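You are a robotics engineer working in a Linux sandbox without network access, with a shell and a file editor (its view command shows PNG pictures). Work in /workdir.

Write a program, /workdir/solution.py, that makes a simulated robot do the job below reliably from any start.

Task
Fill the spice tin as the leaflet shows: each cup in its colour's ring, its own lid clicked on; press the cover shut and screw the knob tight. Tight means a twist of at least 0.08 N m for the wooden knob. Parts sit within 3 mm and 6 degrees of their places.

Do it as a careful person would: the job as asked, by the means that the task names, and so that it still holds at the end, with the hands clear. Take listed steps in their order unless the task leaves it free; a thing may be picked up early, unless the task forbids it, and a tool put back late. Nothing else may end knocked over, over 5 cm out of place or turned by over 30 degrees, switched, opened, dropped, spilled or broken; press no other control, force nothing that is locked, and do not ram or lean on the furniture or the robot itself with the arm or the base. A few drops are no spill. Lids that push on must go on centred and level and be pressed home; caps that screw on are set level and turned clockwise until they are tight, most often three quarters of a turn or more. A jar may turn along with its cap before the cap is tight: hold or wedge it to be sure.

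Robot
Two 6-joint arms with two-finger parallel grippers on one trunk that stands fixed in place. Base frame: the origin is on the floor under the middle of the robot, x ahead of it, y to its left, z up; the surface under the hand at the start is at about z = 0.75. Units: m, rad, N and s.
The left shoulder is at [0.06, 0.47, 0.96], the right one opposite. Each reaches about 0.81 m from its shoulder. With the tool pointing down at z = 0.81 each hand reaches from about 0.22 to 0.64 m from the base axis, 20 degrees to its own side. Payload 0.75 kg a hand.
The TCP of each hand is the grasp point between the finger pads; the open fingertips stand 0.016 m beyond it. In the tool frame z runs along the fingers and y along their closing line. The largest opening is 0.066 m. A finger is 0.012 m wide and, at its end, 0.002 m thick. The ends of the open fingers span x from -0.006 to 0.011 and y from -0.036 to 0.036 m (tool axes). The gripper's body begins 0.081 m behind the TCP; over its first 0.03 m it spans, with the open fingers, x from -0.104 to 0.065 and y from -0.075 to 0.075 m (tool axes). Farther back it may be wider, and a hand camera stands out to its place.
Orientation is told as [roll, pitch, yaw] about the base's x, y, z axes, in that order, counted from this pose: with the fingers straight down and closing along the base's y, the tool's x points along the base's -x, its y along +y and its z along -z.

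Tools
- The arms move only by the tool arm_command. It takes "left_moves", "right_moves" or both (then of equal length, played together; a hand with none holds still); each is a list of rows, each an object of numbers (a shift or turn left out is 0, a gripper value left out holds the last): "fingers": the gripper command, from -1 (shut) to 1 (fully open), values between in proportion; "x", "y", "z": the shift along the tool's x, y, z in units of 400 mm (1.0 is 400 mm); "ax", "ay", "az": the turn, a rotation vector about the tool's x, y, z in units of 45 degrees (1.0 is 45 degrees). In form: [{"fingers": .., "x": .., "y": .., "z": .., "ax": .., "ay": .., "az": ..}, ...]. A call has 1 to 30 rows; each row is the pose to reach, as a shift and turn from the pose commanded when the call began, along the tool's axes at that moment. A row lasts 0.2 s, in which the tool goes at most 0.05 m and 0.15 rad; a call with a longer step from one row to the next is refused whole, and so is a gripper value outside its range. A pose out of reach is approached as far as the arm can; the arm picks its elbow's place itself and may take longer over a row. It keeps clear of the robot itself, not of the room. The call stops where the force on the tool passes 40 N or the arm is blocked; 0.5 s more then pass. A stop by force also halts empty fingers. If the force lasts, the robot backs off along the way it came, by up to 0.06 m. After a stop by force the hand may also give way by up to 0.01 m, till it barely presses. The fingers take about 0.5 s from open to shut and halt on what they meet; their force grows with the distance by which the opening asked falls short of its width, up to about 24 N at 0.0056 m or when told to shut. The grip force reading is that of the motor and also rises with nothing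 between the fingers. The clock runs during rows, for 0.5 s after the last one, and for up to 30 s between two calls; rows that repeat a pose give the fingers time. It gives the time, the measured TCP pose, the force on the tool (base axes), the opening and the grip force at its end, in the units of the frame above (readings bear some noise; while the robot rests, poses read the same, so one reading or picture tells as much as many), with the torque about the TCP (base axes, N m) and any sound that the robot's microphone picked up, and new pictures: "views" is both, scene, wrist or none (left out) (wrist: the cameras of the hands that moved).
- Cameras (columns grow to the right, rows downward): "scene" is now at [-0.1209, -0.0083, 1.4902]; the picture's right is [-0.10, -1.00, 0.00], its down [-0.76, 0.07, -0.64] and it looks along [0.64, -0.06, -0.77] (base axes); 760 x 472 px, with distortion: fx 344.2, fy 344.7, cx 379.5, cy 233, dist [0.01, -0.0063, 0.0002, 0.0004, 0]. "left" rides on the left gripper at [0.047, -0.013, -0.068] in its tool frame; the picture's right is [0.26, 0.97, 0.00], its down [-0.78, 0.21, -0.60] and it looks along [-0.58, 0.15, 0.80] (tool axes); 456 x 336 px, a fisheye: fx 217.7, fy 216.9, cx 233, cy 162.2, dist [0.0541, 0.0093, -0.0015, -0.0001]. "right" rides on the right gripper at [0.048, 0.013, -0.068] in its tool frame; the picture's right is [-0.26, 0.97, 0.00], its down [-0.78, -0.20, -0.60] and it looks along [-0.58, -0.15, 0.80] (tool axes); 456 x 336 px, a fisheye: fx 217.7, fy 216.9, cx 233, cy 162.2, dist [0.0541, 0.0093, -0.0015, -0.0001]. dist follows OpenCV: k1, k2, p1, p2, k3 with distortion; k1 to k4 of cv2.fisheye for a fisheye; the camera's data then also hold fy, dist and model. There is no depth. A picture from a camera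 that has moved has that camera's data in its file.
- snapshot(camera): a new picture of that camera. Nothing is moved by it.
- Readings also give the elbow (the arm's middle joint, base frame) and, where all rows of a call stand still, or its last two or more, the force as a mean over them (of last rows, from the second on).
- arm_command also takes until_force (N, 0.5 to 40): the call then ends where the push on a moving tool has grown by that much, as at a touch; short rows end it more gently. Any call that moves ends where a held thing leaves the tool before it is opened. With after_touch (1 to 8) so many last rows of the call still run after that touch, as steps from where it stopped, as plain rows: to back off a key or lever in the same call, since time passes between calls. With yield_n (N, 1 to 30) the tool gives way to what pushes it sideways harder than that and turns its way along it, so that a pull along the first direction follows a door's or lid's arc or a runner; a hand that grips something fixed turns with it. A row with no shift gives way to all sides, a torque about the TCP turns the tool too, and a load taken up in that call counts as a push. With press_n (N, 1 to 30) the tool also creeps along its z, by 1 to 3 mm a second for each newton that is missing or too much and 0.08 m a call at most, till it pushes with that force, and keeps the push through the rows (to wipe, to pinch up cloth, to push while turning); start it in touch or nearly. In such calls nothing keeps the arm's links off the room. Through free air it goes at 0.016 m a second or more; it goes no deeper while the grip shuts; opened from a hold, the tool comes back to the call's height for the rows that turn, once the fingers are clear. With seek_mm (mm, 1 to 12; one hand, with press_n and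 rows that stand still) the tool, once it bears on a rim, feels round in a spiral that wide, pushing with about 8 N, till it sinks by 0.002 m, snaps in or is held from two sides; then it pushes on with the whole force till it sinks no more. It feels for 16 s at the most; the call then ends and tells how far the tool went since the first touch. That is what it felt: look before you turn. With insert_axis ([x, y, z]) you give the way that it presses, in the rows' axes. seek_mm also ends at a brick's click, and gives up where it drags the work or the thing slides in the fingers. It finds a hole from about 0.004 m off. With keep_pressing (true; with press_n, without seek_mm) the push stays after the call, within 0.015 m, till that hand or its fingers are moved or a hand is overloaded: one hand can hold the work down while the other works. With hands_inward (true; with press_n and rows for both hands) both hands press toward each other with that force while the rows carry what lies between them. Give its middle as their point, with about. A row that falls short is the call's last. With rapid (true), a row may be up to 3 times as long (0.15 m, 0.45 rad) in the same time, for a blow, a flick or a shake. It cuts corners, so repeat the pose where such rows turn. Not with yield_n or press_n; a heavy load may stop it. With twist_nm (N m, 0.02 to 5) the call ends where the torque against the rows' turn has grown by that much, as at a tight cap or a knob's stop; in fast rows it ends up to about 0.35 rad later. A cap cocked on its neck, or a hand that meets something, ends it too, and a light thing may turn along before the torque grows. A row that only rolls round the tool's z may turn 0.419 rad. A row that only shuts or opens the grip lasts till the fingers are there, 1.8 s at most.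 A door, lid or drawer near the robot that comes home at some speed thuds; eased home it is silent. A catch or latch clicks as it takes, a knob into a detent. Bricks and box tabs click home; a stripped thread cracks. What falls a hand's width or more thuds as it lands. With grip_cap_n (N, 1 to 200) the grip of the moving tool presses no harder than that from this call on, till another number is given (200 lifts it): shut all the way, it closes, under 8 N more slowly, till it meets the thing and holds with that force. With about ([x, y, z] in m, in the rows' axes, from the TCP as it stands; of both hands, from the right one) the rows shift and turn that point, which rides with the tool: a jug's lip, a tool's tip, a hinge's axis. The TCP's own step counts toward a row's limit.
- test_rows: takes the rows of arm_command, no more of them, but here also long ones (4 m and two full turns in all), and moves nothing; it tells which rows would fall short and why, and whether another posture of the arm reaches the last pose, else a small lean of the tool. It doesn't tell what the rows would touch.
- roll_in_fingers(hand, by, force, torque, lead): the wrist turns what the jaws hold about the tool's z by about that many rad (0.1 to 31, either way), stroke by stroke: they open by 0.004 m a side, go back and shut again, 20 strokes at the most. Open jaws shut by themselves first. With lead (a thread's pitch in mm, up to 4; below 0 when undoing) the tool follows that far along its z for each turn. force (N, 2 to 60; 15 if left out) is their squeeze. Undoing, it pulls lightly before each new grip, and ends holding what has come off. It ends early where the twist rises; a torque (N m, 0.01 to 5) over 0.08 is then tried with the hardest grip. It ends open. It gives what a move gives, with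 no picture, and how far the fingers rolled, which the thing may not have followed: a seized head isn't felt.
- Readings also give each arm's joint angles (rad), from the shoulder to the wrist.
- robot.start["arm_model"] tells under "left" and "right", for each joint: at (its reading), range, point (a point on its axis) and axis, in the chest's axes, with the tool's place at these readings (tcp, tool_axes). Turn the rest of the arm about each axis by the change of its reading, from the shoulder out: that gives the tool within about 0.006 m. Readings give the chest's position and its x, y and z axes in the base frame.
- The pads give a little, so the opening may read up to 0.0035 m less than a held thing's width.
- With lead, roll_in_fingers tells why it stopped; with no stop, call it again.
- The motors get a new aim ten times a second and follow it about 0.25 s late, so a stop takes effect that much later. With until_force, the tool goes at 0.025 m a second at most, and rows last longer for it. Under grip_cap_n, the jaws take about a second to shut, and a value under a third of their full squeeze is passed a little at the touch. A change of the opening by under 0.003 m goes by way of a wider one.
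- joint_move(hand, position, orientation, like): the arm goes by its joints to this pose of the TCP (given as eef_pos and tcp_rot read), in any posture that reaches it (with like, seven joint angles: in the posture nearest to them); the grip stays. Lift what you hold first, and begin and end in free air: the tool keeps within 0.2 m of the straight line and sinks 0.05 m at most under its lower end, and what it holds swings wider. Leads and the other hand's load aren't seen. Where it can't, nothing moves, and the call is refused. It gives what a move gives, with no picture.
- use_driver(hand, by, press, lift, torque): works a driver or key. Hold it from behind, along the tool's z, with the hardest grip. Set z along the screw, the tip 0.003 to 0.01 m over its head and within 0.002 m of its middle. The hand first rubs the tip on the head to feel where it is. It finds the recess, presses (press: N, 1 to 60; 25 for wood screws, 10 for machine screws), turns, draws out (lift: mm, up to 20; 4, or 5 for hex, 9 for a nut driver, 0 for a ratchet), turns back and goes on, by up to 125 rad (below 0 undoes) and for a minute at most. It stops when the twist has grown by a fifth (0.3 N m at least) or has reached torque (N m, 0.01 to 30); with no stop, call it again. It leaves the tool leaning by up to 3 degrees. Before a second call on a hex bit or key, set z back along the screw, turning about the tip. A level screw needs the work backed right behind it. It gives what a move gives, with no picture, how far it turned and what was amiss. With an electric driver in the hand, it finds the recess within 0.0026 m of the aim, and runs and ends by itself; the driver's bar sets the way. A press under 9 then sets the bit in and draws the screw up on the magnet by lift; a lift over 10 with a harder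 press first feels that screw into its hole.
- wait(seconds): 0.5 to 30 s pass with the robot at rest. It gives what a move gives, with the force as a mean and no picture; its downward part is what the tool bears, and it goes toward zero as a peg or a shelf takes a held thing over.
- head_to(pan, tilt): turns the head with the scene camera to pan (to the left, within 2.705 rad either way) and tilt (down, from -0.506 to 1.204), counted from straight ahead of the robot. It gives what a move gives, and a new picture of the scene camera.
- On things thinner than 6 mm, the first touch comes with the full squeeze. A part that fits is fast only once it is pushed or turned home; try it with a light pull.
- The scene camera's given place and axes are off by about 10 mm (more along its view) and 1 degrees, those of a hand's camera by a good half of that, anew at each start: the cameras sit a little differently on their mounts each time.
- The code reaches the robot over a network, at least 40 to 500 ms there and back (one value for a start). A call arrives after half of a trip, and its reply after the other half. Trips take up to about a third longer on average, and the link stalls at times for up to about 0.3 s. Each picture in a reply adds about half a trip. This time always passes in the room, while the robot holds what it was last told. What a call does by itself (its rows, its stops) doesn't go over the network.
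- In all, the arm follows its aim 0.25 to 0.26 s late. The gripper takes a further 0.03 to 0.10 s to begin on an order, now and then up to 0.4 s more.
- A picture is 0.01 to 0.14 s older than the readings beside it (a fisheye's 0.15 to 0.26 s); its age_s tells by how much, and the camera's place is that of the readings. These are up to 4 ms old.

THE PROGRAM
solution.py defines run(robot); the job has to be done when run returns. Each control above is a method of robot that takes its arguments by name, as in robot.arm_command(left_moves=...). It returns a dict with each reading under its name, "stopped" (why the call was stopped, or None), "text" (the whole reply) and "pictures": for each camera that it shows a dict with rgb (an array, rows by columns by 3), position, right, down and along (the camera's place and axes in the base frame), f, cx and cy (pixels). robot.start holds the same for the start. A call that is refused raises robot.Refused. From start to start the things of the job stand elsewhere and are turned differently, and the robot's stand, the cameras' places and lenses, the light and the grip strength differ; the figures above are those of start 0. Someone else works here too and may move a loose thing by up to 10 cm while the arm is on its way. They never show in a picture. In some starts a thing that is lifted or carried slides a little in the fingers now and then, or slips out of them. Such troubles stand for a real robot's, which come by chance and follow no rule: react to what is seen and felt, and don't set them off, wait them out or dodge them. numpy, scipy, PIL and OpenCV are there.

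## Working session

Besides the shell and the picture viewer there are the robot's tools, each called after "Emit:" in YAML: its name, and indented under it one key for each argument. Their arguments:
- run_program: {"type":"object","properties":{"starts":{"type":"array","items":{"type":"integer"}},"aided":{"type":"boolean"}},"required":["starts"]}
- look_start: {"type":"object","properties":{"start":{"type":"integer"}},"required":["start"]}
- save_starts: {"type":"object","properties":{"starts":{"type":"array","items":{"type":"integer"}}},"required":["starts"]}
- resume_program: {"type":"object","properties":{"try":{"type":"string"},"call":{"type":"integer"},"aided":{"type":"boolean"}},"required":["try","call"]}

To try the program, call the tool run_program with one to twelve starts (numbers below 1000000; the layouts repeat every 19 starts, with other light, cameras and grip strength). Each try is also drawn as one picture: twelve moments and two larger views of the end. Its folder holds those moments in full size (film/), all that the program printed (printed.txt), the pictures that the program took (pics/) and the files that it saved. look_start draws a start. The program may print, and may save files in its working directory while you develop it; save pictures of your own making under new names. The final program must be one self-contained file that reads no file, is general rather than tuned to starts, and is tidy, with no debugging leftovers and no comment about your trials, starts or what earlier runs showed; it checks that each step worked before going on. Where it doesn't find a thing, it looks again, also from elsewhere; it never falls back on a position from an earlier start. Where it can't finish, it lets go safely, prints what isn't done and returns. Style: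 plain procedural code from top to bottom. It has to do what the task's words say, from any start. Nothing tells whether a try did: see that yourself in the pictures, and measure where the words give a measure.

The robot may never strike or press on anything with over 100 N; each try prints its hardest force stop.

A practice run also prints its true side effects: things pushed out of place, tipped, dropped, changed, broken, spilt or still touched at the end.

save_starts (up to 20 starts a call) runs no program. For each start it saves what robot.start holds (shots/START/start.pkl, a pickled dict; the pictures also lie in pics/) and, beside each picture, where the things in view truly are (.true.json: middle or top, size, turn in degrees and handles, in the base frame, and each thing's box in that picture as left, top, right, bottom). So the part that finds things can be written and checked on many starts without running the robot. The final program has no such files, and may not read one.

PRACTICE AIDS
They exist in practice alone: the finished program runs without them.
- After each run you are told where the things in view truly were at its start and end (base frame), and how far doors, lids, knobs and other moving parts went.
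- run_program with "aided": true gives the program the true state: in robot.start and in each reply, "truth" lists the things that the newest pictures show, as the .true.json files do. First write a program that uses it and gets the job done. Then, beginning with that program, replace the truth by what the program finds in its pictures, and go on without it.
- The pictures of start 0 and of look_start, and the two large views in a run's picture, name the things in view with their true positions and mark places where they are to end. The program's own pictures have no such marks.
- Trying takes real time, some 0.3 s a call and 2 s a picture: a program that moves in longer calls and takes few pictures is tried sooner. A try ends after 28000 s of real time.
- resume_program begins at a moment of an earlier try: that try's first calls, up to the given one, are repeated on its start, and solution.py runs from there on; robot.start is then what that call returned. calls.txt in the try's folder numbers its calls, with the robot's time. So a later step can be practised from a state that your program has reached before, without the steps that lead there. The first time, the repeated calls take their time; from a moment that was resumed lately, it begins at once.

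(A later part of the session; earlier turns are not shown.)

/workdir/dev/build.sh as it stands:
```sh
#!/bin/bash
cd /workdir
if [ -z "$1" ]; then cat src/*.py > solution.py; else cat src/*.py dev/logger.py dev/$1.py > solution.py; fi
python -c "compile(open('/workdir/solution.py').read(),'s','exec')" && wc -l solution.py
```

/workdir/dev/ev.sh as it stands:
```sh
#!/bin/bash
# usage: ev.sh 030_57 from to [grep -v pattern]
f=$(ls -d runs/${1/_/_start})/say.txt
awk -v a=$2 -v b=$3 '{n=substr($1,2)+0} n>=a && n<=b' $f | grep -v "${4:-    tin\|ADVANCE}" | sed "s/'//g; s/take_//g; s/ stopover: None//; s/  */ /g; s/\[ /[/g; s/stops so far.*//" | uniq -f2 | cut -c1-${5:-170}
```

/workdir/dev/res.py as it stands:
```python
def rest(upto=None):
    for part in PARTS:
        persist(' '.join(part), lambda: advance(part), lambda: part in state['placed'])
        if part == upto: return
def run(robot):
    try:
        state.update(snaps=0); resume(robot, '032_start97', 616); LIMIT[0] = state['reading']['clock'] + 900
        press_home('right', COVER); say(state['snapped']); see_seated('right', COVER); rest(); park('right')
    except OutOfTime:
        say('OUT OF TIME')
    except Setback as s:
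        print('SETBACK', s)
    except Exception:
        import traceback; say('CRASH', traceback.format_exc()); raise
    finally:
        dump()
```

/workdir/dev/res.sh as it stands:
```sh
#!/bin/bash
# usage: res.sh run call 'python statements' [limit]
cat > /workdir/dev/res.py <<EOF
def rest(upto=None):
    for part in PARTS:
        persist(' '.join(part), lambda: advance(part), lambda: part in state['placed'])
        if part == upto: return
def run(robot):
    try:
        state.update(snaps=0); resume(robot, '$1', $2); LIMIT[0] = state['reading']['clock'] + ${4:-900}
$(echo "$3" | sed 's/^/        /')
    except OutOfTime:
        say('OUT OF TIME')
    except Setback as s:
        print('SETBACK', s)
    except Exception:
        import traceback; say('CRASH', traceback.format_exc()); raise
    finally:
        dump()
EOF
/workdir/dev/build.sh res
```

```bash
cd /workdir; ls runs | tail -3; dev/ev.sh 033_97 610 800 "    tin\|ADVANCE\|in hand\|held\|travel" 150 | tail -28; grep -n "snaps" src/*.py | cut -c1-120
```

```text
032_start97
032_start99
033_start97
[630 1046] PLAN wooden-knob {hand: right, lean: 0.0, cost: 0.0, yaw: 0.26, leave_yaw: 2.49,}
[632 1054] locate wooden-knob True 0.83 0.83 0.85 0.61 0.82 0.82 0.67 0.75 moved [-0.6 1. -0. ] tilt [0.8 0.3]
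[635 1058] grasped wooden-knob tool [595.2 -335.5 787. ] F [1.63, 1.12, 4.08] T [-0.1, 0.16, -0.07] gap 28.5
[641 1067] hover wooden-knob [0.2 0.2 14.6]
[647 1081] thread started tool [442.1 -173.3 926.9] F [0.9, -0.9, -4.8] T [0.02, -0.08, 0.01] gap 41.3
[651 1096] locate wooden-knob True 0.75 0.75 0.76 0.74 0.61 0.61 0.74 0.76 moved [0.6 -1.3 0.3] tilt [-0. -1.1]
[651 1096] knob height 5.8 counted 5.5 tool [446.4 -165.8 896.8] F [0.0, -0.1, 2.5] T [0.02, -0.04, -0.06] gap 44.3
[660 1116] locate wooden-knob True 0.82 0.82 0.82 0.83 0.83 0.85 0.47 0.83 moved [1.1 -1.4 0.3] tilt [-0.5 -1.3]
[660 1116] knob height 5.0 counted 4.7 tool [444.3 -167.5 873.5] F [6.6, 6.0, -1.9] T [0.0, -0.07, -0.04] gap 44.3
[668 1139] locate wooden-knob True 0.83 0.83 0.83 0.84 0.83 0.85 0.44 0.84 moved [0.9 -1.3 0.3] tilt [-0.7 -0.6]
[668 1139] knob height 4.2 counted 3.9 tool [443.3 -168. 872.6] F [7.0, 6.2, -2.5] T [-0.01, -0.03, -0.05] gap 44.5
[677 1158] locate wooden-knob True 0.85 0.85 0.86 0.85 0.85 0.82 0.52 0.87 moved [1. -1.2 0.3] tilt [-0.7 -0.1]
[677 1158] knob height 3.4 counted 3.1 tool [445. -166.7 874.7] F [-2.6, -1.3, 0.6] T [0.0, 0.09, -0.07] gap 44.3
[691 1186] TIGHT? False tool [443.6 -167.3 872.5] F [-1.9, -1.5, 8.4] T [-0.03, -0.09, 0.19] gap 28.5
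[695 1192] locate wooden-knob True 0.87 0.87 0.86 0.87 0.87 0.77 0.58 0.86 moved [0.9 -1.3 0.2] tilt [-0.7 -0.9]
[695 1192] knob height 2.5 counted 2.3 tool [442.5 -166.7 872.7] F [0.1, 0.3, -3.3] T [0.06, -0.05, -0.13] gap 43.6
[704 1214] locate wooden-knob True 0.90 0.90 0.90 0.90 0.89 0.71 0.53 0.91 moved [0.7 -1.3 0.3] tilt [-0.8 -0.6]
[704 1214] knob height 1.9 counted 1.6 tool [443.4 -164.2 872.2] F [4.3, 4.2, -1.4] T [-0.03, 0.09, -0.08] gap 44.3
[716 1241] locate wooden-knob True 0.82 0.82 0.82 0.82 0.82 0.56 0.55 0.80 moved [0.9 -1.4 0.2] tilt [-0.4 -1. ]
[716 1241] knob height 1.0 counted 0.8 tool [443. -165.7 871.9] F [1.2, 1.3, -3.0] T [0.03, -0.07, -0.09] gap 43.6
[731 1267] TIGHT? False tool [443.4 -166.2 869.6] F [-5.0, -4.2, 5.6] T [0.05, 0.04, 0.1] gap 28.3
[735 1273] locate wooden-knob True 0.88 0.88 0.89 0.89 0.88 0.87 0.54 0.89 moved [1. -1.3 0.2] tilt [-1.3 -0.6]
[735 1273] knob height 0.2 counted 0 tool [444.3 -163.5 873.5] F [4.9, 3.3, -1.2] T [-0.06, -0.05, -0.07] gap 44.3
[739 1277] ! arm_command stopped in row 8 (right hand): the torque grew by the amount asked; the commanded pose is now the measured one
[740 1281] TIGHT? True tool [443.2 -165.4 870.8] F [-1.8, -1.4, 11.8] T [-0.06, -0.08, 0.37] gap 28.5
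[744 1285] locate wooden-knob True 0.90 0.90 0.85 0.88 0.84 0.53 0.49 0.87 moved [0.1 -1.6 -0.4] tilt [0.5 -0.6]
[744 1285] knob height 0.0 counted 0 tool [442.3 -166.8 887.3] F [-0.1, 0.3, -4.8] T [0.0, -0.08, -0.07] gap 43.6
[751 1294] PRESSED steel-cover True
src/30_motion.py:23:    """Count the snaps, and keep track of whether the last thing pressed on has snapped and not popp
src/30_motion.py:25:    state['snaps'] += heard.count('snap')
src/40_survey.py:6:    return listen(state['robot'].snapshot(camera=camera))['pictures'][camera]
src/40_survey.py:81:                 setbacks=0, failed=[], snaps=0, snapped=False, on_stud=False)
src/60_job.py:41:    entry, snaps, hidden_by_hole = ENTRY[part[1]], part[1] in ('lid', 'cover'), part in (PESTLE, SPOON)
src/60_job.py:47:        if snaps and not state['snapped']:
src/60_job.py:49:        for below, height in () if snaps else ((entry - 0.002, entry - 0.008), (entry - 0.005, -0.001))
src/60_job.py:82:    """Press on the lid or cover with the fingertips, ever harder till it snaps; tells whether it did.
src/60_job.py:85:    axes, top, snaps = tool_pose(hand)[:3, :3], carried(seat_of(part), SIZE[part[1]][1] * UP), state['s
src/60_job.py:90:        if state['snaps'] == snaps:
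src/60_job.py:95:    return state['snaps'] > snaps
src/60_job.py:100:    state['snapped'], snaps, must_snap = False, state['snaps'], part[1] in ('lid', 'cover')
src/60_job.py:111:        if must_snap and state['snaps'] > snaps:
```

```bash
cd /workdir; dev/res.sh 032_start100 518 "globals()['lower_into_seat0'] = lower_into_seat; globals()['lower_into_seat'] = lambda hand: None
seat_part('right', ('green', 'lid')); globals()['lower_into_seat'] = lower_into_seat0; rest(('blue', 'lid'))"
```

```text
2003 solution.py
```

Emit:
resume_program:
  try: "032_start100"
  call: 518
  aided: true

```text
start 100: the program ran to its end; ended at 1085 s after 35 calls; force stops 0; side effects: none; picture: runs/034_start100/film.png
truly, at the start (base frame, m): green spice cup middle [0.613, 0.352, 0.779], turned 176.0 degrees; brown spice cup middle [0.309, 0.328, 0.779], turned 159.0 degrees; yellow spice cup middle [0.398, 0.092, 0.779], turned -45.0 degrees; red spice cup middle [0.308, 0.125, 0.779], turned 60.0 degrees; blue spice cup middle [0.36, 0.2, 0.779], turned 163.0 degrees; orange spice cup middle [0.525, 0.372, 0.776], turned 10.0 degrees; black spice cup middle [0.476, 0.085, 0.779], turned -180.0 degrees; brass spice spoon middle [0.57, 0.29, 0.786], turned -90.0 degrees; brass pestle middle [0.57, 0.11, 0.787], turned -90.0 degrees; green cup lid middle [0.33, -0.28, 0.764], turned -90.0 degrees; brown cup lid middle [0.49, 0.197, 0.764], turned 118.0 degrees; yellow cup lid middle [0.336, -0.451, 0.764], turned -136.0 degrees; red cup lid middle [0.33, -0.36, 0.764], turned -90.0 degrees; blue cup lid middle [0.428, 0.346, 0.764], turned -5.0 degrees; orange cup lid middle [0.33, -0.2, 0.764], turned -90.0 degrees; black cup lid middle [0.574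, 0.16, 0.764], turned -90.0 degrees
truly, at the end (base frame, m): green spice cup middle [0.442, -0.12, 0.783], turned 42.0 degrees; brown spice cup middle [0.497, -0.089, 0.783], turned 77.0 degrees; yellow spice cup middle [0.498, -0.025, 0.783], turned 34.0 degrees; red spice cup middle [0.445, 0.008, 0.783], turned 81.0 degrees; blue spice cup middle [0.388, -0.022, 0.783], turned -85.0 degrees; orange spice cup middle [0.387, -0.086, 0.783], turned -34.0 degrees; black spice cup middle [0.443, -0.055, 0.783], turned -114.0 degrees; brass spice spoon middle [0.4, -0.129, 0.79], turned -90.0 degrees; brass pestle middle [0.402, 0.02, 0.791], turned -8.0 degrees; green cup lid middle [0.442, -0.12, 0.804], turned -52.0 degrees; brown cup lid middle [0.497, -0.089, 0.804], turned -129.0 degrees; yellow cup lid middle [0.498, -0.025, 0.804], turned -9.0 degrees; red cup lid middle [0.445, 0.008, 0.804], turned 90.0 degrees; blue cup lid middle [0.388, -0.022, 0.804], turned 32.0 degrees; orange cup lid middle [0.33, -0.2, 0.764], turned -90.0 degrees; black cup lid middle [0.443, -0.055, 0.804], turned -99.0 degrees
```

```bash
cd /workdir; cat runs/034_start100/printed.txt; dev/ev.sh 034_100 510 800 "ADVANCE\|in hand\|held\|travel" 150 | tail -22; dev/build.sh full
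```

```text
[528 1038] PRESSED green-lid True
[529 1038] tin right False 0.42 208 [-1.2 0.1 -1.9 -1.5 0.7 -0. ] at [448.5 -59.1 780.2]
[529 1038] SEATED green-lid 0.62 58 seat [-3.2 -0.3 -0.1] tilt [-0.9 -1.6] snapped True
[529 1038] PLAN blue-lid {hand: left, lean: 0.1, cost: 0.58, yaw: -1.44, leave_yaw: -0.79,}
[532 1049] locate blue-lid True 0.92 0.92 0.91 0.92 0.92 0.92 0.92 0.91 moved [3. 1.9 0.2] tilt [1.2 1. ] vs truth [11.4 -4.5 1.2] 0
[537 1058] grasped blue-lid tool [439.6 341.3 777.6] F [3.23, 0.26, 3.54] T [-0.02, 0.17, -0.12] gap 51.8
[539 1060] tin left True 0.60 160 [0.4 -0.1 0.4 0.2 -0.2 0. ] at [448.5 -59. 780.2]
[541 1065] tin left False 0.35 105 [0. -1.3 -0.1 0.6 0.7 -0.2] at [448.5 -59. 780.2]
[543 1068] tin left False 0.35 102 [-1.1 -0.8 0.6 -0.1 0. 0.6] at [448.5 -59. 780.2]
[547 1074] hover blue-lid [-2.6 2.2 6.5]
[549 1076] ! arm_command heard: snap
[549 1080] FEEL blue-lid [5.0, -0.7] [-0.8 -0.1 -0.7] True tool [392.2 -27. 817.8] F [3.4, -6.0, -3.1] T [-0.06, -0.11, 0.05] gap 51.8
[549 1080] lowered blue-lid [5.0, -0.7] snapped True tool [392.2 -27. 817.8] F [3.4, -6.0, -3.1] T [-0.06, -0.11, 0.05] gap 51.8
[553 1084] tin left False 0.39 170 [-0.4 -2. -1.1 0.3 0.8 0.4] at [448.5 -59. 780.2]
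[553 1084] SEATED blue-lid 0.69 58 seat [-3.3 1.4 -0.3] tilt [0.5 -1.6] snapped True
1996 solution.py
```

```bash
cd /workdir; ls; wc -l src/*.py; cat dev/build.sh; cat dev/full.py; cat dev/logger.py
```

```text
dev
mont.py
pics
runs
shots
show.py
show2.py
solution.py
src
start0
   74 src/00_head.py
  138 src/10_geom.py
  309 src/20_vision.py
  197 src/25_things.py
   87 src/28_tin.py
  123 src/30_motion.py
   89 src/35_plan.py
  132 src/36_grips.py
   98 src/40_survey.py
  199 src/50_handle.py
   88 src/55_search.py
  336 src/60_job.py
 1870 total
#!/bin/bash
cd /workdir
if [ -z "$1" ]; then cat src/*.py > solution.py; else cat src/*.py dev/logger.py dev/$1.py > solution.py; fi
python -c "compile(open('/workdir/solution.py').read(),'s','exec')" && wc -l solution.py
job = run
def run(robot):
    try:
        job(Logged(robot))
    except OutOfTime:
        say('OUT OF TIME')
    except Exception:
        import traceback; say('CRASH', traceback.format_exc()); raise
    finally:
        dump()


# ---- development only
import pickle, copy, zlib
np.set_printoptions(precision=4, suppress=True, linewidth=170)
LOG = []; FITS = []; LIMIT = [1900]
def say(*a): print('[%d %.0f]' % (len(LOG) - 1, state['reading']['clock']), *a, file=open('say.txt', 'a'))
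def mm(x): return (np.asarray(x) * 1000).round(1)
def snap(): return copy.deepcopy({k: v for k, v in state.items() if k not in ('robot', 'reading')})
class OutOfTime(Exception): pass
class Logged:
    def __init__(self, robot): self.r = robot; self.start = robot.start; self.Refused = robot.Refused; LOG.append(('start', {}, robot.start, None))
    def __getattr__(self, name):
        def call(**kw):
            if state['reading']['clock'] > LIMIT[0]: raise OutOfTime
            before = snap()
            reply = getattr(self.r, name)(**kw)
            LOG.append((name, kw, reply, before))
            extra = [l for l in reply['text'].split('\n') if l and not l.startswith(('clock', 'left_', 'right_', 'chest', 'head pan', 'left joints', 'right joints', 'truth', 'stops so far'))]
            if name != 'snapshot' and (extra or reply.get('stopped')): say('   !', name, ' | '.join(extra)[:300] or reply.get('stopped'))
            return reply
        return call
def dump(): pickle.dump(LOG + [('end', {}, {}, snap())], open('log.pkl', 'wb'))
def truth(name):
    words = name.split()
    for e in LOG[::-1]:
        for t in e[2].get('truth', []) or []:
            if t['name'].split()[0] == words[0] and t['name'].split()[-1] == words[-1]: return t

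def traced(name, after=None, before=None):
    f = globals()[name]
    def g(*a, **k):
        if before: before(*a, **k)
        r = f(*a, **k)
        if after: after(r, *a, **k)
        return r
    globals()[name] = g
def nm(part): return '-'.join(part)
traced('fit_outline', lambda r, v, s, e, *a, **k: FITS.append(r + (e,)))
def clear_fits(*a, **k): FITS.clear()
traced('calibrate_on_tin', lambda r, v, *a, **k: say('    tin', v['hand'], r, '%.2f' % FITS[-1][2], FITS[-1][3], mm(change_between(FITS[-1][4], FITS[-1][0])), 'at', mm(tin_pose()[:3, 3])))
traced('calibrate_on_fingers', lambda r, vs: say(' FINGERS', vs[0]['hand'], sorted(f[3] for f in FITS)[::-1], mm(offsets(vs[0]['hand'])[6:])), clear_fits)
ROOM = [0]
def _room(hand, path, *a, **k):
    part = state['holding'].get(hand); pts = hand_points(OPEN)[::3]
    if part: pts = np.vstack([pts, body_points(part[1], state['held'])])
    ROOM[0] = min(clearance(carried(t, pts), known_things(part)) for t in path[1:-1]) if INTRAVEL else 0
INTRAVEL = []
traced('follow', before=lambda *a, **k: (_room(*a, **k), INTRAVEL.clear()))
traced('travel', lambda r, h, goal, *a, **k: say('   travel', h, goal[:3, 3].round(3), 'room', mm(ROOM[0]), 'err', mm(change_between(goal, tool_pose(h)))), lambda *a, **k: INTRAVEL.append(1))
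def shot(view, part, frame, in_hand=False):
    rows = shape_of(part, in_hand)(carried(np.linalg.inv(frame), view['frame'][:3, 3]))
    im = cv2.resize((255 * (view['image'] / 255) ** 0.8).astype(np.uint8), None, fx=2, fy=2, interpolation=cv2.INTER_CUBIC)
    for u in project(view, carried(frame, rows[:, :3])):
        x, y = ((u + .5) * 2 - .5).round().astype(int)
        if 0 <= x < im.shape[1] - 1 and 0 <= y < im.shape[0] - 1: im[y:y + 2, x:x + 2] = (255, 0, 255)
    im = im[::-1, ::-1].copy(); cv2.putText(im, '%d %s' % (len(LOG) - 1, ' '.join(part)), (10, 30), 0, 1, (255, 255, 0), 2)
    cv2.imwrite('o%04d.jpg' % (len(LOG) - 1), im[:, :, ::-1])
def rel(part, seen):
    if seen is None: return ('unseen',)
    r = np.linalg.inv(seat_of(part) if part[1] != 'lid' or (part[0], 'cup') in state['placed'] else tin_pose()) @ seen
    return 'seat', mm(r[:3, 3]), 'tilt', mm(r[:2, 2])
def vs_truth(part, seen):
    t = truth(' '.join(part))
    return ('vs truth', mm(middle_of(part[1], seen) - t['centre']), t.get('tilt')) if t else ()
EXAM = []
def _loc(r, view, part, expected, *a, **k):
    share, seen = r
    if EXAM: EXAM.append((share, view, seen)); return
    shot(view, part, seen)
    say('  locate', nm(part), share >= SEEN, '%.2f' % share, ' '.join('%.2f' % f[2] for f in FITS), 'moved', mm(seen[:3, 3] - expected[:3, 3]), 'tilt', mm(seen[:2, 2]), *vs_truth(part, seen))
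traced('locate', _loc, clear_fits)
def _exam(r, part, place):
    if len(EXAM) > 1: shot(max(EXAM[1:], key=lambda e: e[0])[1], part, max(EXAM[1:], key=lambda e: e[0])[2])
    found = part not in state['unsure']
    say(' EXAMINED', nm(part), place.round(3), found, ' '.join('%.2f' % e[0] for e in EXAM[1:]), *((where(part)[:3, 3].round(3), 'tilt %.2f' % tilt_of(where(part)), *vs_truth(part, where(part))) if found else ())); EXAM.clear()
traced('examine', _exam, lambda *a: EXAM.__setitem__(slice(None), [1]))
def _inh(r, view, part, held, settled):
    stayed, seen = FITS[0], FITS[-1]; shot(view, part, seen[0] if r is None else r, True)
    tool = view['frame'] @ np.linalg.inv(mount_pose(view['hand']))
    say('   in hand', nm(part), 'NONE' if r is None else 'KEPT' if r is not seen[0] else 'NEW', '%.2f/%.2f' % (seen[2], stayed[2]), seen[3], 'slid', mm(change_between(held, np.linalg.inv(tool) @ seen[0])), *(() if settled else ('near', mm(change_between(held, np.linalg.inv(tool) @ stayed[0])))), 'gap', mm(view['gap']))
traced('see_in_hand', _inh, clear_fits)
traced('see_held', lambda r, hand, **k: say('   held', *rel(state['holding'][hand], r)))
def rd(hand):
    r = state['reading']; return 'tool', mm(tool_pose(hand)[:3, 3]), 'F', r.get(hand + '_mean force', r[hand + '_contact_force']), 'T', r[hand + '_wrist_torque'], 'gap', mm(r[hand + '_finger_gap'])
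traced('plan_leg', lambda r, part: say(' PLAN', nm(part), r and {k: (round(float(v), 2) if isinstance(v, float) else (v[:3, 3].round(3), round(float(tilt_of(v)), 1)) if k == 'stopover' and v is not None else v) for k, v in r.items()}))
traced('advance', before=lambda part: say('ADVANCE', nm(part)))
traced('grasp', lambda r, hand, part, *a: say('  grasped', nm(part), *rd(hand)))
TARGET = [None]; STEPS = []
def _hover(r, hand): TARGET[0] = r; STEPS.clear(); say('  hover', nm(state['holding'][hand]), mm(miss_of(hand, r)))
traced('hover', _hover)
traced('follow', lambda r, hand, *a, **k: STEPS.append(float(mm(miss_of(hand, TARGET[0])[2]))) if TARGET[0] is not None and k.get('push') else None)
traced('feel_round', lambda r, hand, target, radius: say('  FEEL', nm(state['holding'][hand]), STEPS, mm(miss_of(hand, TARGET[0])), state['snapped'], *rd(hand)))
traced('correct_by_touch', lambda r, hand, h: say('  TOUCH', mm(h), STEPS))
traced('lower_into_seat', lambda r, hand: say('  lowered', nm(state['holding'][hand]), STEPS, 'snapped', state['snapped'], *rd(hand)))
traced('press_home', lambda r, hand, part: say('  PRESSED', nm(part), state['snapped']))
traced('set_down', lambda r, hand, *a: say('  set down', *rd(hand)))
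def _seated(r, hand, part):
    seen, _, share, count, _ = FITS[-1]; shot(LASTVIEW[0], part, seen); say(' SEATED' if r else ' NOT SEATED', nm(part), '%.2f' % share, count, *rel(part, seen), 'snapped', state['snapped'])
traced('see_seated', _seated)
LASTVIEW = [None]
traced('look', lambda r, hand: LASTVIEW.__setitem__(0, r))
traced('start_thread', lambda r, hand: say('  thread started', *rd(hand)))
traced('knob_height', lambda r, hand, h: say('  knob height', mm(r), 'counted', mm(h), *rd(hand)))
traced('is_tight', lambda r, hand: say('  TIGHT?', r, *rd(hand)))
traced('slide_tin', lambda r, shift: say(' SLID TIN', mm(shift), mm(state['mat'][:3, 3])))
traced('spot_things', lambda r, views: say(' MAP', ' | '.join('%s %s' % (nm(p), mm(r[p][:2, 3] - tin_pose()[:2, 3]).round() if p in r else None) for p in PARTS)))
traced('guesses', lambda r, views, part, near, reach: say('  guesses', reach, len(r), ' '.join('%s %.1f' % (middle_of(part[1], f)[:2].round(3), tilt_of(f)) for f in r[:5])))
_print = print
def print(*a, **k):
    _print(*a, **k)
    if 'file' not in k: say('PRINT', *a)
def resume(robot, run, call):
    L = pickle.load(open('/workdir/runs/%s/log.pkl' % run, 'rb'))
    state.update(L[call + 1][3]); state['reading'] = [e[2] for e in L[:call + 1] if 'left_eef_pos' in e[2]][-1]
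    state['robot'] = Logged(robot); LOG[:] = L[:call + 1]
```

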